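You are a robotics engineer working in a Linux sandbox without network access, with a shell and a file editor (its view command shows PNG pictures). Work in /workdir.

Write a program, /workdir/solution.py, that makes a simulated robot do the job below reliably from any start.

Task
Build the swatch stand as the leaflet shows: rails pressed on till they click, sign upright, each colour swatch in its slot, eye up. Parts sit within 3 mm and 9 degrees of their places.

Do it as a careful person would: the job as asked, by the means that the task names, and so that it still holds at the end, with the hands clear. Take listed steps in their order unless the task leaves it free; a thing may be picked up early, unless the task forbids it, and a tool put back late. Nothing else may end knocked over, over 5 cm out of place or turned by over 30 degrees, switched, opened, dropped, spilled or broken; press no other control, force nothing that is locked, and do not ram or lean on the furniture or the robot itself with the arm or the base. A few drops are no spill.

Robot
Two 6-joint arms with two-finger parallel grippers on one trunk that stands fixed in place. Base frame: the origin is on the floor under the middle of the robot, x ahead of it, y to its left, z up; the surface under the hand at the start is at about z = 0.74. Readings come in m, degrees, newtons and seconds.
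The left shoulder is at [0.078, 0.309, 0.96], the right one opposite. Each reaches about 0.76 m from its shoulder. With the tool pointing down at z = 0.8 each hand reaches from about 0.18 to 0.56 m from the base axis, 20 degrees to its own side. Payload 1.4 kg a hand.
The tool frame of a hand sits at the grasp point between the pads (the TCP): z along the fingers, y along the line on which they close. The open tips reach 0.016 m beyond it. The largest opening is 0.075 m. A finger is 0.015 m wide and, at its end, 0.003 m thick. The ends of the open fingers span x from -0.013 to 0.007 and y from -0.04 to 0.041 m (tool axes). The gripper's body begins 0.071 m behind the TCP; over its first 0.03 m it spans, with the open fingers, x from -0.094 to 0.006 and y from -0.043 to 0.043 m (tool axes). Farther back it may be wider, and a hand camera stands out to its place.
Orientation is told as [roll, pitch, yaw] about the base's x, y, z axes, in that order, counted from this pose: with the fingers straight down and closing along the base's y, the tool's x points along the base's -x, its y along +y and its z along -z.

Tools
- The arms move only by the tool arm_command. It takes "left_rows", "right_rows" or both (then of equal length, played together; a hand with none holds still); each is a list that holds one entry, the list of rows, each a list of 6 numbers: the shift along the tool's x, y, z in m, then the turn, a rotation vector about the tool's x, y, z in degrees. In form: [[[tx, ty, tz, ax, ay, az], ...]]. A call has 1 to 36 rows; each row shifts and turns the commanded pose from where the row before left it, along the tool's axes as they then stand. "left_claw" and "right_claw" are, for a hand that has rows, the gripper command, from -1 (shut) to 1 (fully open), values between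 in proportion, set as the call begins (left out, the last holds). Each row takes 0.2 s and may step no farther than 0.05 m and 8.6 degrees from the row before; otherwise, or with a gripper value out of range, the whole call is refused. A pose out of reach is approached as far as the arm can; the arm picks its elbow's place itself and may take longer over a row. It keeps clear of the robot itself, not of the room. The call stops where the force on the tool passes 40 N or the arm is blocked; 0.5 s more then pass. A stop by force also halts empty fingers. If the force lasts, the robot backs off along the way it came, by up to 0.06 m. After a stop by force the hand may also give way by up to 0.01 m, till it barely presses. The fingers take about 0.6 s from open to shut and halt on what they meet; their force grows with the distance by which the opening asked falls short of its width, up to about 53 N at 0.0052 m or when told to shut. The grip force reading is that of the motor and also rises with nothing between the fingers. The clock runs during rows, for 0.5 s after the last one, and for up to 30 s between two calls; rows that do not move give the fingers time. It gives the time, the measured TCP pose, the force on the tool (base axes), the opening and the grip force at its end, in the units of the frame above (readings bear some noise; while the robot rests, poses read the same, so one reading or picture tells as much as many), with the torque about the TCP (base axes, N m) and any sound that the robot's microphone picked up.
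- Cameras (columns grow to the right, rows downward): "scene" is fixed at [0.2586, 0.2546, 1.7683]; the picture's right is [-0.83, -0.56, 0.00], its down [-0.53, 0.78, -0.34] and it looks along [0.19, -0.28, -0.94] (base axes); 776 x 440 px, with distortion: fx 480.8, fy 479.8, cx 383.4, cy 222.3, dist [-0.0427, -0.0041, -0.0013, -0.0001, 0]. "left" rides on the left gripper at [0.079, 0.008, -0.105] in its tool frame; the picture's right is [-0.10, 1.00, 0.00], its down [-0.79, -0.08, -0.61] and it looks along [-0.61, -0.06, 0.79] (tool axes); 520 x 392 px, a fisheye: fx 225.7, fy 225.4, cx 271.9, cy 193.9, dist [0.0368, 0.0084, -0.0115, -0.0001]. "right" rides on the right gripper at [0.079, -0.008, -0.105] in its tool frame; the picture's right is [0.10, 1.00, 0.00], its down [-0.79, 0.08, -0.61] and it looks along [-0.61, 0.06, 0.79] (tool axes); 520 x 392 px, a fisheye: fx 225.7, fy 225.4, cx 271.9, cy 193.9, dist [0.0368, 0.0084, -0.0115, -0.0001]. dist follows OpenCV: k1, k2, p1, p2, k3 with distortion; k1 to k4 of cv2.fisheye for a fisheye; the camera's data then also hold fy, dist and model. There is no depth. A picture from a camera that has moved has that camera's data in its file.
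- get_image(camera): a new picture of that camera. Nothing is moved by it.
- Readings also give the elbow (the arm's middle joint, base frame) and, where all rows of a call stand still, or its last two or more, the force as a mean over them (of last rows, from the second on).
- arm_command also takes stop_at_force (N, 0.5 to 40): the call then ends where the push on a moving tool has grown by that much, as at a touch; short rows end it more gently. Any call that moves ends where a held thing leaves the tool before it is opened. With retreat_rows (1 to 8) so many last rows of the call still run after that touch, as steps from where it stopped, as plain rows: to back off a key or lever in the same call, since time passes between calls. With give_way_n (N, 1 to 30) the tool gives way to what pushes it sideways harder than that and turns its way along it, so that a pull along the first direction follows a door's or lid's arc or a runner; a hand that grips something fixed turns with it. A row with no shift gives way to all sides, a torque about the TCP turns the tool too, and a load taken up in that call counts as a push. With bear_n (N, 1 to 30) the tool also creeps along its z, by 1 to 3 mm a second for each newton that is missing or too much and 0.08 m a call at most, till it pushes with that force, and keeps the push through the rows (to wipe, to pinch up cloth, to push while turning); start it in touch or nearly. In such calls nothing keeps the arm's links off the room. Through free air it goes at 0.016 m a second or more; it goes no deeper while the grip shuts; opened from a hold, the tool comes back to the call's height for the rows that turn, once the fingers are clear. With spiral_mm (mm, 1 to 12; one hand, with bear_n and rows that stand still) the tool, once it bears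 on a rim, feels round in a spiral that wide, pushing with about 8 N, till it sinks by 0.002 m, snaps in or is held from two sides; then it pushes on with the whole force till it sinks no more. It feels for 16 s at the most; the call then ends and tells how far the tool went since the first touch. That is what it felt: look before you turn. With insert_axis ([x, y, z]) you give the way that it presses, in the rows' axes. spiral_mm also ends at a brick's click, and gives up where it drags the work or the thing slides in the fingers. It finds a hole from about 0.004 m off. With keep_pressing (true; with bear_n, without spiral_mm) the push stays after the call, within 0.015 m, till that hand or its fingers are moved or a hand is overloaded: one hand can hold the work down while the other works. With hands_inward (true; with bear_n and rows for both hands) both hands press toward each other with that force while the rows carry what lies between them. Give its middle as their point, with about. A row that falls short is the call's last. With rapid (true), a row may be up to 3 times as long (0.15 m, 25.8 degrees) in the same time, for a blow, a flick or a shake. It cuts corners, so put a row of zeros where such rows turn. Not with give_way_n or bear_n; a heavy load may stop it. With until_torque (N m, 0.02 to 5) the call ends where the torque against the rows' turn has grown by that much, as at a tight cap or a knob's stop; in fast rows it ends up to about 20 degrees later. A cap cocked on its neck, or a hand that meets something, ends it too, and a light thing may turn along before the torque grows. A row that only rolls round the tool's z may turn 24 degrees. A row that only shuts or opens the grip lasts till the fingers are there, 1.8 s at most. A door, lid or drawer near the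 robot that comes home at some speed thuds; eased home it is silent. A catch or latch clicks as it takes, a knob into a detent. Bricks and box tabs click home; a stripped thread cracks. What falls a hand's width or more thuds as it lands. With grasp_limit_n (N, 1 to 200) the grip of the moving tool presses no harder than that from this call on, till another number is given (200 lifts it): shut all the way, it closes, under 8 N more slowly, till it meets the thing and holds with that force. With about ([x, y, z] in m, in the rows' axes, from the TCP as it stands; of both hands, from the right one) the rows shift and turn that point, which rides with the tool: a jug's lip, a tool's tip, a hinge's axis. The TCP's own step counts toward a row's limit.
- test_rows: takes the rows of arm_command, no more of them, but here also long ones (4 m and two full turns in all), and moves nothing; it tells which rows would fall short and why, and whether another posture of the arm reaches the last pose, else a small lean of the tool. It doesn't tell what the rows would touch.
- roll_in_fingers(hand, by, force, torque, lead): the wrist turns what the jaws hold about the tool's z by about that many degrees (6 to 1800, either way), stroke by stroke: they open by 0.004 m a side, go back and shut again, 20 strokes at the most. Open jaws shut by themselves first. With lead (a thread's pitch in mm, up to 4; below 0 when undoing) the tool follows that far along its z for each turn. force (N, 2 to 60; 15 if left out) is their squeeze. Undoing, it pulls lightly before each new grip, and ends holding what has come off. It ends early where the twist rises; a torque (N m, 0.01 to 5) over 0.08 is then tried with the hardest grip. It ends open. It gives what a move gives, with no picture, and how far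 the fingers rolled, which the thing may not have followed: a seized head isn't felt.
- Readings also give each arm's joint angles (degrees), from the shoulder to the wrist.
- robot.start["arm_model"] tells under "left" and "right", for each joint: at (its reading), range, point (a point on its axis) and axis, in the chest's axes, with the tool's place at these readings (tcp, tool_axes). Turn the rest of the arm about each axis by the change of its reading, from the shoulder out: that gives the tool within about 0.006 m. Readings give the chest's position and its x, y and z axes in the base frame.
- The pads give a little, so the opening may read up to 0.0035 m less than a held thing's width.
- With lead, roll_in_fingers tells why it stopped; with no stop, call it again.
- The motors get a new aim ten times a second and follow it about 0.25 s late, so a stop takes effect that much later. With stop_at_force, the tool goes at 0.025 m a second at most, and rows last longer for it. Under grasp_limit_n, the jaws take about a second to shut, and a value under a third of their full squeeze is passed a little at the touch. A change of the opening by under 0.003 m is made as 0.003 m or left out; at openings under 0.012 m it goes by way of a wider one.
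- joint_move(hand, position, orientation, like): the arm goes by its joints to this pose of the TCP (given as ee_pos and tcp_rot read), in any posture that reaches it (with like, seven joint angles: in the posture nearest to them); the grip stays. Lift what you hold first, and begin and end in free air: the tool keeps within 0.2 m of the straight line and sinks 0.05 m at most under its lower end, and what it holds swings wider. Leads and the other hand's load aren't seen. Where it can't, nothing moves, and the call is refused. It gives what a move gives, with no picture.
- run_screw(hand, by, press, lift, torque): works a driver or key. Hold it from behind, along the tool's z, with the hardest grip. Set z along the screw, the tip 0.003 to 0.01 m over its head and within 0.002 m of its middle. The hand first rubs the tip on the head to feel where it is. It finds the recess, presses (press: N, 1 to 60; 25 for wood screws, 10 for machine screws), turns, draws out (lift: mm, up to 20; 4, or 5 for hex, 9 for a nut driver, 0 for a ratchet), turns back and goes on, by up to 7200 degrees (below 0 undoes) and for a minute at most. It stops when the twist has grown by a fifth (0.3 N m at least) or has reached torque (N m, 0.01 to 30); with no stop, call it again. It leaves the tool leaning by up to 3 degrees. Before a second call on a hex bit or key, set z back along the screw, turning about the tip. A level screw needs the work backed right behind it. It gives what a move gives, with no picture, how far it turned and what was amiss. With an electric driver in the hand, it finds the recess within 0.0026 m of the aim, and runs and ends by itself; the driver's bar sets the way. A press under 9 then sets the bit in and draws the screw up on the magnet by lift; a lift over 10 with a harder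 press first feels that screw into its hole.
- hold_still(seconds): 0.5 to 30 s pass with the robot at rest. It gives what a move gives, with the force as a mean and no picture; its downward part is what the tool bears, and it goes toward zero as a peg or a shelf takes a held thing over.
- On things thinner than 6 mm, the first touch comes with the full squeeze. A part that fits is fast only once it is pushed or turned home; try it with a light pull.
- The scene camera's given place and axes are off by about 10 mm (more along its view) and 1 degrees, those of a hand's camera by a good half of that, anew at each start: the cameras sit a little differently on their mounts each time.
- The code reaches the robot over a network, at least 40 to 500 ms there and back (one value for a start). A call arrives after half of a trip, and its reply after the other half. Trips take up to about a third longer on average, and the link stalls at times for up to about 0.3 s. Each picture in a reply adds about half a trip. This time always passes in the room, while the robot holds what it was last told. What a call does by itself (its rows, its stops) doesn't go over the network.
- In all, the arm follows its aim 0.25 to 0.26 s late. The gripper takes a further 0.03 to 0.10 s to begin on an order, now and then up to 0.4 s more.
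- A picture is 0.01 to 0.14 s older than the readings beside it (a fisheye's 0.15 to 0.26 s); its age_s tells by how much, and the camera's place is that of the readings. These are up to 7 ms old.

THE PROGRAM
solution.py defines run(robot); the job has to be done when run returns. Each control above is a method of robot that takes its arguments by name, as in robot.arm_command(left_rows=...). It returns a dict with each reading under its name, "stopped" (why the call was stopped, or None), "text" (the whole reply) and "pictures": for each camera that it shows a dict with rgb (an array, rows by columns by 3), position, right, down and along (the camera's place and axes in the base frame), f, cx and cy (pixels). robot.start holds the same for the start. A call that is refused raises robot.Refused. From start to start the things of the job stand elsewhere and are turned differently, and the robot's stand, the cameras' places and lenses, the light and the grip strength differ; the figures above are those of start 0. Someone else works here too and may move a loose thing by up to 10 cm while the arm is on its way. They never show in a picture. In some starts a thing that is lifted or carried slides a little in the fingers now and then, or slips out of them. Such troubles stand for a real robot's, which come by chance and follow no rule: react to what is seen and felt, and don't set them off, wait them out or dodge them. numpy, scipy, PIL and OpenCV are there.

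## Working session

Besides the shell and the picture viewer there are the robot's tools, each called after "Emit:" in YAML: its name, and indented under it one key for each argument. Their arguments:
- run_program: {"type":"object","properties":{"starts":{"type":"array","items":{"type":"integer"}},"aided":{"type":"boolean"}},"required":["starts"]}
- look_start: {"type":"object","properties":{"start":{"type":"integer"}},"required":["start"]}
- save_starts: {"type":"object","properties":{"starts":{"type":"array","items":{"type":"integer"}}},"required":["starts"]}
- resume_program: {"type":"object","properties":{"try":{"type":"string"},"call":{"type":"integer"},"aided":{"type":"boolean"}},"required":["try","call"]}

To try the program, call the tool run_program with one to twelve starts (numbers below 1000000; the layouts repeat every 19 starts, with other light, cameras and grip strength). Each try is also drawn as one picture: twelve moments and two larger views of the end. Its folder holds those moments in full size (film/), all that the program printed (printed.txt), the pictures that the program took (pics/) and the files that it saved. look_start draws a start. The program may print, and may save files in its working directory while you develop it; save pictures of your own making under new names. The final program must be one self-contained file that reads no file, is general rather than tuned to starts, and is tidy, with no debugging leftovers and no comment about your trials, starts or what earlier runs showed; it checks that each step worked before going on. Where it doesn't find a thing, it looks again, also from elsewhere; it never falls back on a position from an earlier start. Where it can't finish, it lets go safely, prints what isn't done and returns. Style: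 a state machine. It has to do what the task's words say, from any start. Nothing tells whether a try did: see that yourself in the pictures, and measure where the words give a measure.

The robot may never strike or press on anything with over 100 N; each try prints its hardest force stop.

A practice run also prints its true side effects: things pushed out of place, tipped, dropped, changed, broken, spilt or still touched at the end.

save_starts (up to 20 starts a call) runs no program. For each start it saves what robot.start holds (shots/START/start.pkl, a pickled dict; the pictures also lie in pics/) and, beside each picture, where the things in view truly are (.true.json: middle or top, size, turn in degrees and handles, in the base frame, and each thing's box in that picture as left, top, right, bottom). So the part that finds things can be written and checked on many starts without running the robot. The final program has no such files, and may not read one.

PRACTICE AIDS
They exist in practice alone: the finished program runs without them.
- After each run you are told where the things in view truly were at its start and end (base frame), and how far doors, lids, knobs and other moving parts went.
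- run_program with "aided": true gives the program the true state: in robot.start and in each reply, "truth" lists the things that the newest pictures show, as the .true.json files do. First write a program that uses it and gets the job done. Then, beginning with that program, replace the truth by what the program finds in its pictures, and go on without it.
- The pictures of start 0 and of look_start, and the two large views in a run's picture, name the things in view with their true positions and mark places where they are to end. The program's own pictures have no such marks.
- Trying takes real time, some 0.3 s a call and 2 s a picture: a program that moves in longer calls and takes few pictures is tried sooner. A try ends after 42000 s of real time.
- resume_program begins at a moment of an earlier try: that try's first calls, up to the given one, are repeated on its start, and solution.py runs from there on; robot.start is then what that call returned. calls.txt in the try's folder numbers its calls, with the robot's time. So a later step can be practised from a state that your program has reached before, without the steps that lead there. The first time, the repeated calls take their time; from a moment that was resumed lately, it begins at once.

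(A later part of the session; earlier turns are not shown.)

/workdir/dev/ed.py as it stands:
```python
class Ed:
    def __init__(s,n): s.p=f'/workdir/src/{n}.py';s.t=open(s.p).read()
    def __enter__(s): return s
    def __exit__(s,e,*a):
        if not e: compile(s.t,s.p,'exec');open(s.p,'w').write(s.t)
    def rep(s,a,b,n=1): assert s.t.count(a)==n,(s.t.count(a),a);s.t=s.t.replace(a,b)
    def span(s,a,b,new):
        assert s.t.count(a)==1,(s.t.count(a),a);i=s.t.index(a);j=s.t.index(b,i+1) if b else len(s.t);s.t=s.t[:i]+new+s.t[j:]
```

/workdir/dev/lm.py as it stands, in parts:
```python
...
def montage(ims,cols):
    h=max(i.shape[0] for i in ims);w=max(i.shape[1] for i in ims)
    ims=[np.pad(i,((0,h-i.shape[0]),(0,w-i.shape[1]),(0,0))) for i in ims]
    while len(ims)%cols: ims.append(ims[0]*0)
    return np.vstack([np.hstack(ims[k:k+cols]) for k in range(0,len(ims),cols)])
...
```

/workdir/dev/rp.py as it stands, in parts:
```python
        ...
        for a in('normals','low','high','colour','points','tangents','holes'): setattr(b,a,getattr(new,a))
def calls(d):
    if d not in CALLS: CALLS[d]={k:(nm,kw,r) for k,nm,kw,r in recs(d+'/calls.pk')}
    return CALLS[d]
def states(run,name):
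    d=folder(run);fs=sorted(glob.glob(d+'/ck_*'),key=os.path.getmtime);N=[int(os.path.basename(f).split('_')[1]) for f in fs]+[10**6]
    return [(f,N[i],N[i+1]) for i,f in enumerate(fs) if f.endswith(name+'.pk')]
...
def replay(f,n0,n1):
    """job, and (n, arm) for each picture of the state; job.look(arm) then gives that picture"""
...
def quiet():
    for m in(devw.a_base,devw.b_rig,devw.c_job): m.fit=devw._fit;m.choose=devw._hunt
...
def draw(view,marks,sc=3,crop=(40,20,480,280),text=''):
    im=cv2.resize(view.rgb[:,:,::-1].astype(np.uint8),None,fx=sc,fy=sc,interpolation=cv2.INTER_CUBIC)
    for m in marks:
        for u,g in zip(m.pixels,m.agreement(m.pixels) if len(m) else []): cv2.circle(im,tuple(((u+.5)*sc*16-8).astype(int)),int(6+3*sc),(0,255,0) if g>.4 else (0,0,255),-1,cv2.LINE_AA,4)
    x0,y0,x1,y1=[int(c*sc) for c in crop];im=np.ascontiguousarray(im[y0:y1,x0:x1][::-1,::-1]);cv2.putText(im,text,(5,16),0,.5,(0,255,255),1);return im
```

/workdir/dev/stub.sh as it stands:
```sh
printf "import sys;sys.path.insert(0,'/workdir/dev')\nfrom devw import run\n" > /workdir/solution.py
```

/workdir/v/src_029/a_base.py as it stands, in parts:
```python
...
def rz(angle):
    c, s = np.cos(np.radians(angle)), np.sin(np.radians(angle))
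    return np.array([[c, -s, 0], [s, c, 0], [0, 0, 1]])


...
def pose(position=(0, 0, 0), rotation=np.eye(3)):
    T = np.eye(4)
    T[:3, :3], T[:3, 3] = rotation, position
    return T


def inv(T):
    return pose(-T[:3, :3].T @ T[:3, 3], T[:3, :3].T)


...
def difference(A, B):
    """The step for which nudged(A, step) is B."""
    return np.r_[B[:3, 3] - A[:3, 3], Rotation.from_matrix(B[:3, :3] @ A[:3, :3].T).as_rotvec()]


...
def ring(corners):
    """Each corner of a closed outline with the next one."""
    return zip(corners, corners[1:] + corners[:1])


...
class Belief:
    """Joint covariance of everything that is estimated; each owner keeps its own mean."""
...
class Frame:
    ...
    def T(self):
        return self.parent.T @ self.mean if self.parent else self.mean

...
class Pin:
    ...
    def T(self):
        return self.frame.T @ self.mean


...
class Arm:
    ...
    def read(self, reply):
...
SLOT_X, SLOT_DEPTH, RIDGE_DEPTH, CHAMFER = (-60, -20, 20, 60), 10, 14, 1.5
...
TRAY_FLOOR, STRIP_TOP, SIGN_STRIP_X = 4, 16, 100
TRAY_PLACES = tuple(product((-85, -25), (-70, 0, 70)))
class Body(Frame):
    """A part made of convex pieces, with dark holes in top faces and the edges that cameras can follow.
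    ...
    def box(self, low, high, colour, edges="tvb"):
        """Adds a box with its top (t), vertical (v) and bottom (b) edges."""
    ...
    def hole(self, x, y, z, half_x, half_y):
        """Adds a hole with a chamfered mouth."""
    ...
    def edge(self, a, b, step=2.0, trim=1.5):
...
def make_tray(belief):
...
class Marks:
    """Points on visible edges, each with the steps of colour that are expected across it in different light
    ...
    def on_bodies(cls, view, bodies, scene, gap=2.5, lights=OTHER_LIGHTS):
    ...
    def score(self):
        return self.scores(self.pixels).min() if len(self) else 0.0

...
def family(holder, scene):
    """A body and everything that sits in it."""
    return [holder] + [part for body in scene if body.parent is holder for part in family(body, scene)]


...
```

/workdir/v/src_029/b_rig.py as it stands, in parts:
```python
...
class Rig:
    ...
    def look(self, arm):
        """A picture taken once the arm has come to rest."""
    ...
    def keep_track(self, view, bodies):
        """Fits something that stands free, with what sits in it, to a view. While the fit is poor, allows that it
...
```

View /workdir/v/a.png

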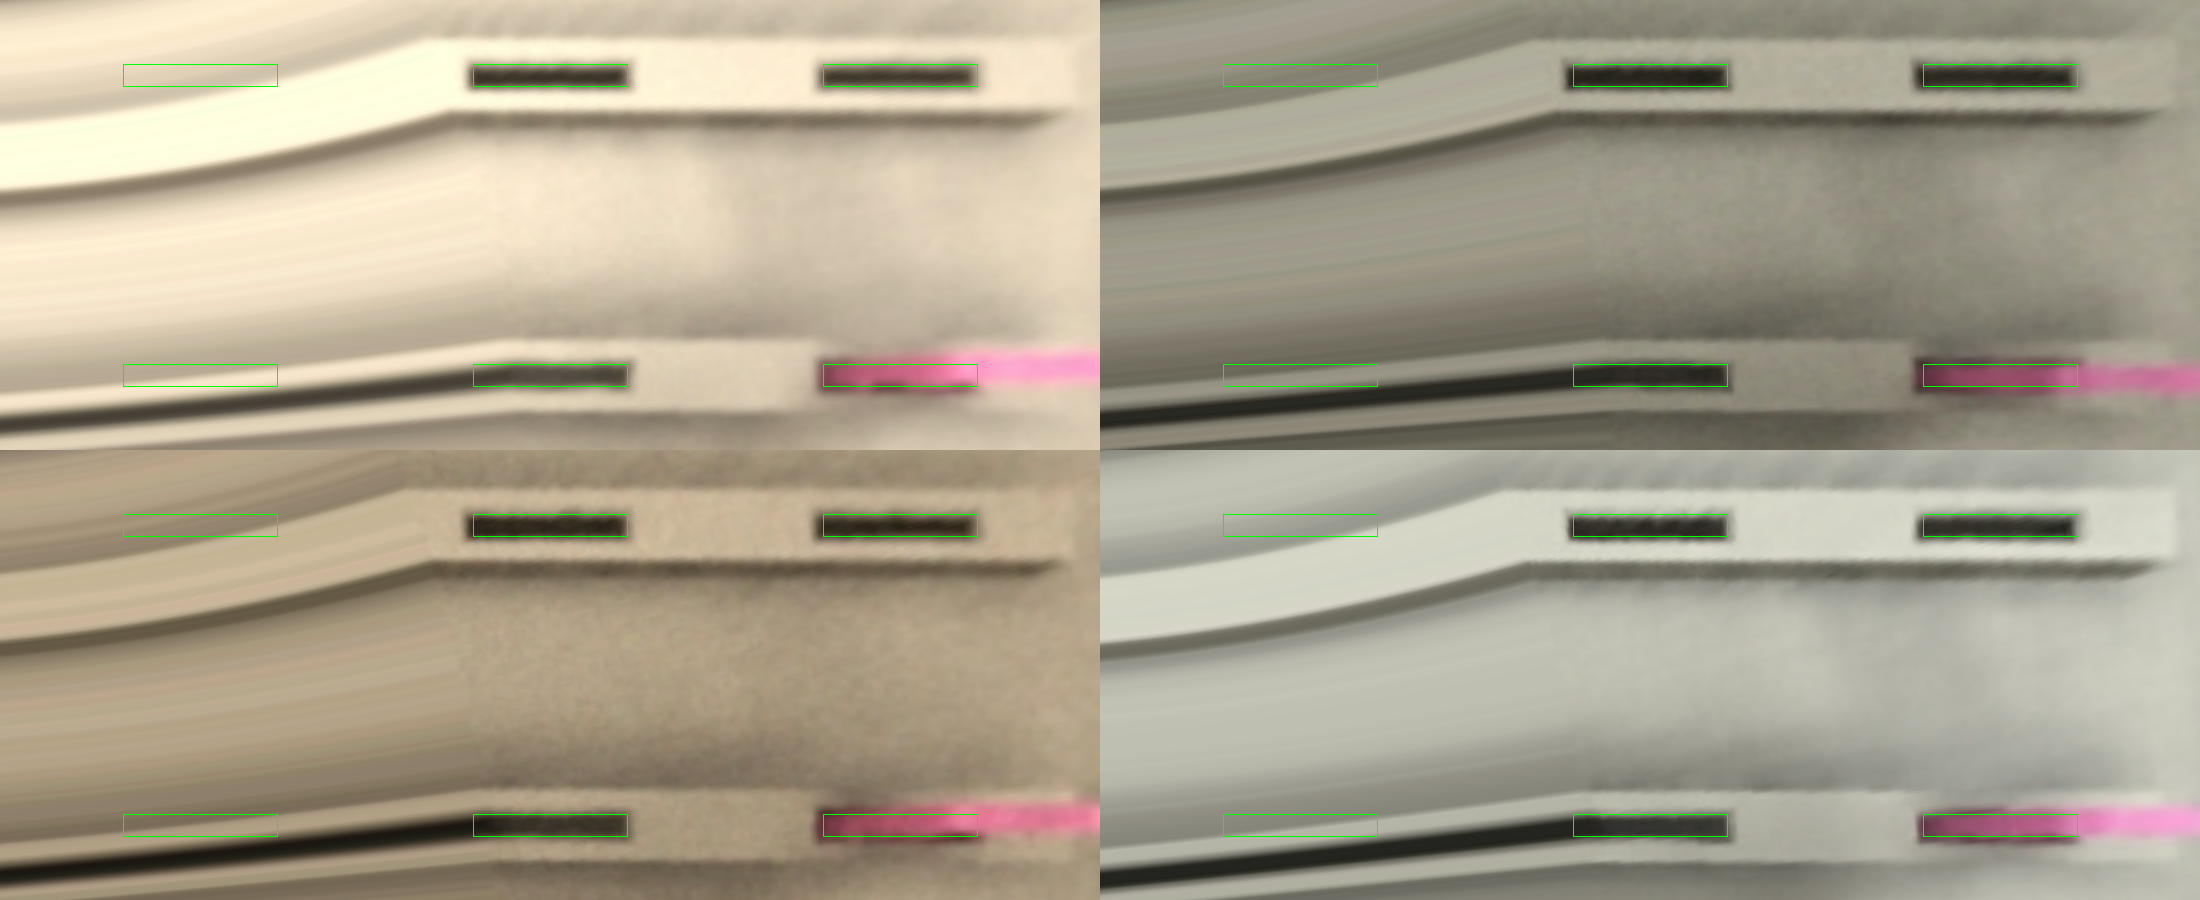

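```bash
cd /workdir; cat > /tmp/e.py <<'E'
from ed import Ed
with Ed('a_base') as e:
    e.rep('self.holes, self.bars = np.zeros((0, 5)), []','self.holes, self.bars = np.zeros((0, 6)), []')
    e.span('    def hole(self','    def edge(self','''    def hole(self, x, y, z, half_x, half_y, chamfer=CHAMFER):
        self.holes = np.vstack([self.holes, (x, y, z, half_x, half_y, chamfer)])
        for rim in {0, chamfer}:
            corners = [(x + i * (half_x + rim), y + j * (half_y + rim), z - chamfer + rim)
                       for i, j in ((-1, -1), (1, -1), (1, 1), (-1, 1))]
            for a, b in ring(corners):
                self.edge(a, b, trim=0.5 + rim)

''')
    e.rep('''        body.bars.append((pose((x, 0, TRAY_FLOOR + 3.5), rz(90)), 14))
''','''        body.bars.append((pose((x, 0, TRAY_FLOOR + 3.5), rz(90)), 14))
    for x, y in TRAY_PLACES:
        body.hole(x, y, STRIP_TOP, 2.6, 15.8, chamfer=0)
''')
    e.rep('(np.abs(off[..., :2]) < body.holes[:, 3:] + CHAMFER)','(np.abs(off[..., :2]) < body.holes[:, 3:5] + body.holes[:, 5:])')
    e.rep('deeper = CHAMFER / np.abs(way[mouth, 2])','deeper = body.holes[hole, 5] / np.abs(way[mouth, 2])')
    e.rep('< body.holes[hole, 3:]).all(1)]] *= 0.42','< body.holes[hole, 3:5]).all(1)]] *= 0.42')
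E
PYTHONPATH=dev python3 /tmp/e.py
python3 - <<'E'
t=open('/workdir/dev/rp.py').read()
t=t.replace("""def calls(d):""","""    for b in s.unseen: b.holes=np.zeros((0,6))
    for b in s.trays.values():
        new=make_tray(B)
        if len(b.low)>len(new.low): new.box((SIGN_STRIP_X - 7, -95, TRAY_FLOOR), (SIGN_STRIP_X + 7, 95, STRIP_TOP), "tray")
        for a in('normals','low','high','colour','points','tangents','holes'): setattr(b,a,getattr(new,a))
def calls(d):""",1)
open('/workdir/dev/rp.py','w').write(t)
E
cat > dev/ts1.py <<'E'
from rp import *
quiet()
import a_base
for run in sys.argv[1:]:
  for st in states(run,'pick')[-5:-1]:
    s,gen=replay(*st);part=s.todo[0];tray=part.parent
    if not tray: continue
    out=[]
    for k,arm in gen:
        v=s.look(arm);B=[b for b in family(tray,s.scene) if b is not part];A=inv(arm.T)@tray.T
        try: s.keep_track(v,B);tr=''
        except Trouble: tr='!'
        d=arm.T[:3,:3]@difference(A,inv(arm.T)@tray.T)[:3]
        out.append(f"{k} {Marks.on_bodies(v,B,s.scene).score():.2f}{tr} dy{d[1]:.1f} p{s.see(v,part):.2f}")
    print(run[-3:],part.name[:5],' | '.join(out))
E
OMP_NUM_THREADS=1 python3 dev/ts1.py 029_start230 029_start226 029_start224 029_start231
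```

```text
230 yello 400 0.45 dy1.7 p0.41 | 402 0.45 dy0.7 p0.48
230 yello 406 0.41 dy6.4 p0.00 | 408 0.41 dy0.3 p0.00 | 411 0.49 dy-1.4 p0.00
230 pink  436 0.77 dy-0.8 p0.56 | 438 0.73 dy-0.9 p0.58 | 440 0.69 dy-0.9 p0.73
230 sign 
226 orang 417 0.87 dy1.8 p0.73 | 419 0.84 dy0.4 p0.66 | 421 0.82 dy0.6 p0.56
226 yello 444 0.50 dy7.7 p0.51 | 446 0.55 dy0.4 p0.43 | 449 0.49 dy2.4 p0.58
226 pink  475 0.86 dy-0.9 p0.75 | 477 0.86 dy-0.4 p0.67 | 479 0.82 dy-0.9 p0.71
226 sign 
224 orang 388 0.89 dy1.5 p0.85 | 390 0.89 dy0.6 p0.77 | 392 0.88 dy0.2 p0.47
224 yello 417 0.79 dy1.0 p0.84 | 419 0.77 dy0.2 p0.80 | 421 0.70 dy0.0 p0.00
224 pink  448 0.89 dy-1.2 p0.82 | 450 0.86 dy-0.6 p0.82 | 452 0.83 dy-0.7 p0.50
224 sign 
231 orang 416 0.88 dy0.9 p0.85 | 418 0.88 dy0.5 p0.74 | 420 0.88 dy0.3 p0.00
231 yello 443 0.65 dy2.0 p0.78 | 445 0.64 dy0.7 p0.76 | 447 0.64 dy1.0 p0.42
231 pink  470 0.83 dy-1.3 p0.73 | 472 0.83 dy-1.1 p0.73 | 474 0.81 dy-0.8 p0.43
231 sign 
```

```bash
cd /workdir; cat > dev/ts2.py <<'E'
from rp import *
quiet()
ims=[]
for run,i in (('029_start226',-3),('029_start230',-5),('029_start231',-3)):
    st=states(run,'pick')[i]
    s,gen=replay(*st);part=s.todo[0];tray=part.parent
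    for k,arm in gen:
        v=s.look(arm);B=[b for b in family(tray,s.scene) if b is not part];print(k,v.sides[:,1])
        ims.append(draw(v,[Marks.on_bodies(v,B,s.scene)],2.2,(90,20,420,180),'before'))
        s.keep_track(v,B)
        ims.append(draw(v,[Marks.on_bodies(v,B,s.scene)],2.2,(90,20,420,180),'after'));break
cv2.imwrite('v/a.png',montage(ims,2))
E
OMP_NUM_THREADS=1 python3 dev/ts2.py
```

```text
475 [0.62 0.59 0.97 0.59 0.75 0.59 0.48 0.59]
400 [0.66 0.59 1.02 0.59 0.63 0.59 0.52 0.59]
470 [0.65 0.59 0.63 0.59 0.61 0.59 0.43 0.59]
```

View /workdir/v/a.png

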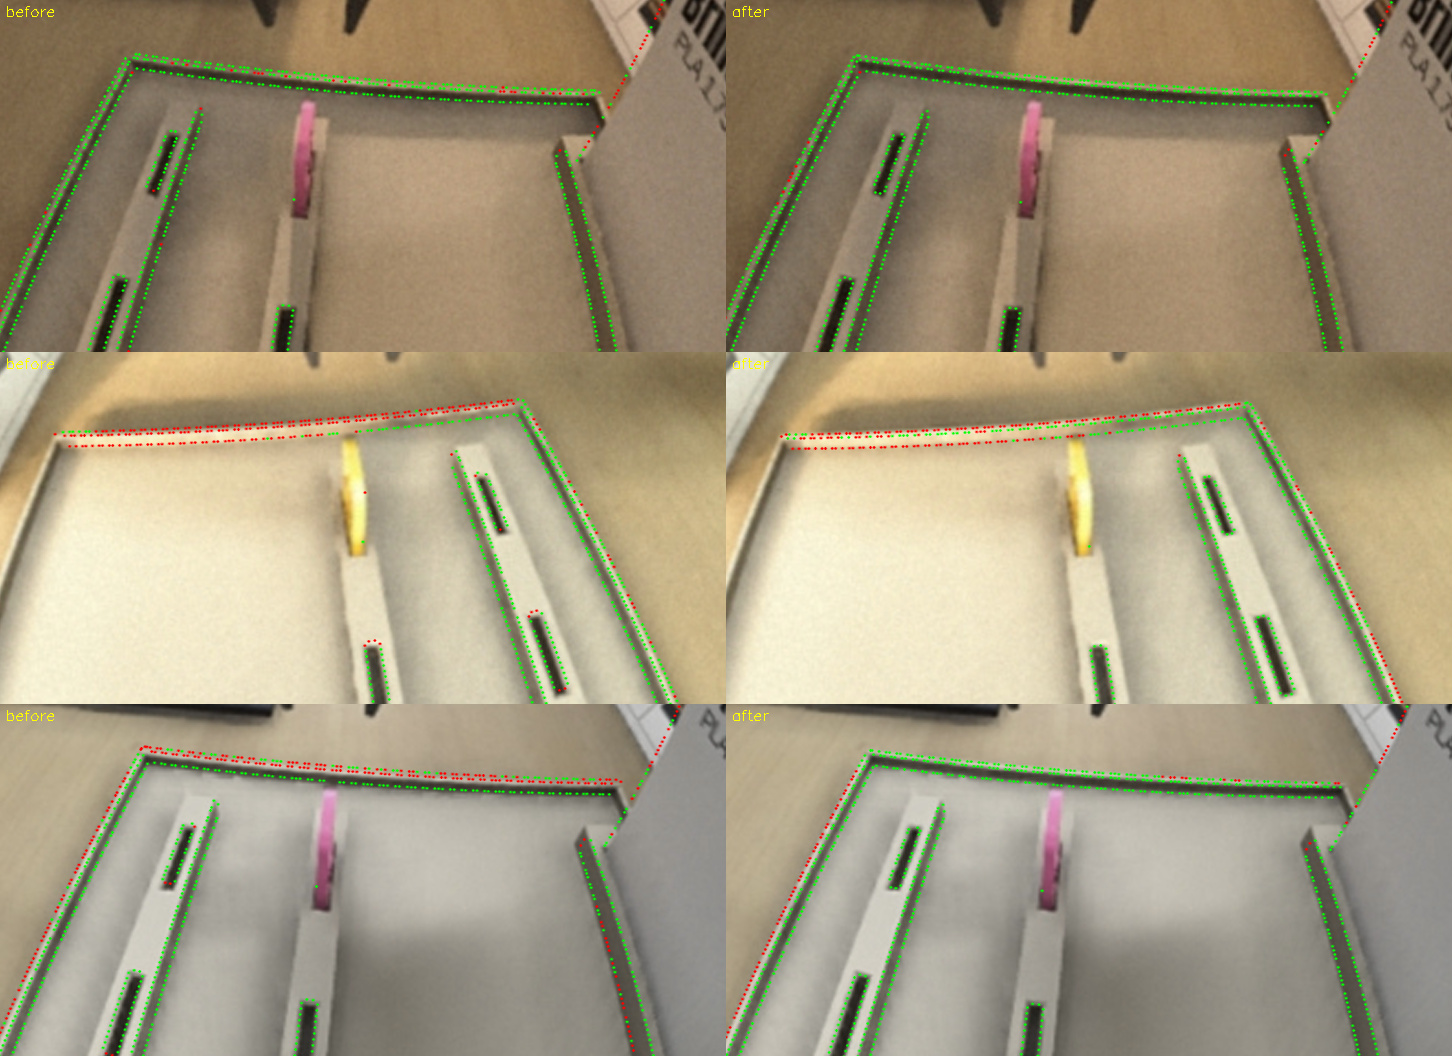

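```bash
cd /workdir; cat > dev/ts1.py <<'E'
from rp import *
import rp
quiet()
import a_base
STEP=float(sys.argv[1]);HOLES=int(sys.argv[2])
def thin(tray):
    new=Body(Belief(),'t');P,T=tray.points,tray.tangents;hole=(np.abs(P[:,2]-16)<.01)&(np.abs(np.abs(P[:,0]+55)-30)<3)&(np.abs(P[:,1])<90)
    keep=(np.arange(len(P))%STEP==0)&~hole|hole&bool(HOLES)
    tray.points,tray.tangents=P[keep],(T*np.where(hole,1,STEP)[:,None])[keep]
    if not HOLES: tray.holes=tray.holes[:0]
R=[];bad=[]
for d in sorted(glob.glob('runs/029*')):
  run=d.split('/')[1]
  for st in states(run,'pick')[-6:-1]:
    s,gen=replay(*st);part=s.todo[0];tray=part.parent
    if not tray or st[1]==404: continue
    thin(tray)
    for j,(k,arm) in enumerate(gen):
        v=s.look(arm);B=[b for b in family(tray,s.scene) if b is not part];A=inv(arm.T)@tray.T
        try: s.keep_track(v,B);tr=0
        except Trouble: tr=1
        d=arm.T[:3,:3]@difference(A,inv(arm.T)@tray.T)[:3]
        R.append((j,Marks.on_bodies(v,B,s.scene).score(),abs(d[1]),s.see(v,part),tr))
        if abs(d[1])>3.5 or tr: bad.append(f'{run[-3:]}:{k} {d[1]:.1f}'+'!'*tr)
R=np.array(R);print(sys.argv[1:],len(R),[R[R[:,0]==j,1:4].mean(0).round(2).tolist() for j in range(3)],bad)
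E
(OMP_NUM_THREADS=1 python3 dev/ts1.py 1 0; OMP_NUM_THREADS=1 python3 dev/ts1.py 2 1) & (OMP_NUM_THREADS=1 python3 dev/ts1.py 1 1; OMP_NUM_THREADS=1 python3 dev/ts1.py 3 1); wait
```

```text
['1', '0'] 137 [[0.8, 1.33, 0.81], [0.8, 0.98, 0.76], [0.81, 0.76, 0.42]] ['226:444 9.4', '226:449 -11.9', '227:423 4.8', '230:402 -16.8!']
['1', '1'] 137 [[0.81, 1.34, 0.8], [0.81, 0.62, 0.77], [0.81, 0.55, 0.43]] ['226:444 7.7', '227:423 4.9']
['3', '1'] 137 [[0.82, 1.42, 0.8], [0.82, 0.73, 0.77], [0.82, 0.58, 0.45]] ['226:444 9.3', '227:423 5.0']
['2', '1'] 137 [[0.82, 1.4, 0.8], [0.81, 0.7, 0.77], [0.82, 0.55, 0.44]] ['226:444 9.4', '227:423 5.0']
```

```bash
cd /workdir; cat > /tmp/e.py <<'E'
from ed import Ed
with Ed('a_base') as e:
    e.rep('''    for x, y in TRAY_PLACES:
        body.hole(x, y, STRIP_TOP, 2.6, 15.8, chamfer=0)
''','')
with Ed('c_job') as e:
    e.rep('''            swatch.put(tray, pose((*place, TRAY_FLOOR), rz(-90)), IN_TRAY)
''','''            swatch.put(tray, pose((*place, TRAY_FLOOR), rz(-90)), IN_TRAY)
            tray.hole(*place, STRIP_TOP, 2.6, 15.8, chamfer=0)
''')
E
PYTHONPATH=dev python3 /tmp/e.py
python3 - <<'E'
t=open('/workdir/dev/rp.py').read()
t=t.replace("""        if len(b.low)>len(new.low)""","""        for p in TRAY_PLACES*(b in s.scene): new.hole(*p,STRIP_TOP,2.6,15.8,chamfer=0)
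        if len(b.low)>len(new.low)""",1)
open('/workdir/dev/rp.py','w').write(t)
E
cat dev/fake.py | head -40; ls dev/resume.txt; sh dev/stub.sh
```

```text
"""kinematic stand-in for smoke tests: fake.py layout [max_calls]"""
import sys,os,pickle,json,glob,runpy,shutil;sys.path[:0]=['/workdir/src','/workdir/dev']
os.environ['OMP_NUM_THREADS']=os.environ['OPENBLAS_NUM_THREADS']='1'
from b_rig import *
CS={1:'grey blue purple yellow teal orange'.split(),-1:'red brown green black white pink'.split()}
def truth(s):
    seen={};sw=set()
    for f in sorted(glob.glob(f'/workdir/shots/{s}/pics/*.true.json')):
        d=json.load(open(f));d=d if isinstance(d,list) else d.get('things',d)
        for t in d:
            if t['name']=='colour swatch': sw.add((*t['centre'],t['yaw']))
            else: seen[t['name']]=t
    return seen,np.array(sorted(sw))
class Fake:
    class Refused(Exception): pass
    def __init__(s,n,limit):
        st=pickle.load(open(f'/workdir/shots/{n}/start.pkl','rb'));s.start=s.r=st;s.B=B=Belief();s.arms={h:Arm(h,B,st) for h in('left','right')};s.n=0;s.limit=limit
        seen,sw=truth(n);s.bodies=[];z=np.zeros(6)
        def add(b,T,par=None): b.put(par,T,z);s.bodies.append(b);return b
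        t=seen['swatch stand plinth'];s.pl=add(make_plinth(B),pose((*np.array(t['centre'][:2])*1000,740),rz(t['yaw'])))
        for g in(1,-1):
            w=sw[sw[:,1]*g>0];R=rz(w[0,3]+90);tr=add(make_tray(B),pose(np.r_[w[:,:2].mean(0)*1000,740]+R@(55,0,0),R))
            for c,(x,y) in zip(CS[g],TRAY_PLACES): b=add(make_swatch(B),tr.T@pose((x,y,4),rz(-90)));b.colour[:]=COLOURS[c]
            if g<0: add(make_sign(B),tr.T@pose((100,0,4),rz(-90)));tr.box((93,-95,4),(107,95,16),'tray')
            else: add(make_rail(B,'high'),tr.T@(pose((95,0,4),rz(-90)) if n!=1 else pose((55,-16,15),rz(85)@rx(90))))
        for k in('low','middle'):
            t=seen[k+' rail'];b=make_rail(B,k);T=pose((*np.array(t['centre'][:2])*1000,744),rz(t['yaw']))
            add(b,T if t['tilt']<20 else T@pose((0,b.height/2,11),rx(90)))
        for a in s.arms.values(): a.mean=np.zeros(18);a.cmd=a.reading;a.op=75
    def reply(s,stopped=None,text=''):
        r=dict(s.r,stopped=stopped,text=text,time_s=s.n*1.);r.pop('pictures',None)
        for h,a in s.arms.items():
            r[h+'_ee_pos']=a.cmd[:3,3]/1000;r[h+'_tcp_rot']=Rotation.from_matrix(a.cmd[:3,:3]@TOOL_DOWN).as_euler('xyz',degrees=True);r[h+'_opening']=a.op/1000;a.read(r)
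        s.r=r;s.n+=1
        if s.n>s.limit: raise RuntimeError('call limit')
        return r
    def hold_still(s,seconds): return s.reply()
    def floor(s,b):
        """lowest height at which a held body may have its origin"""
        p=apply(inv(s.pl.T),b.T[:3,3])
ls: cannot access 'dev/resume.txt': No such file or directory
```

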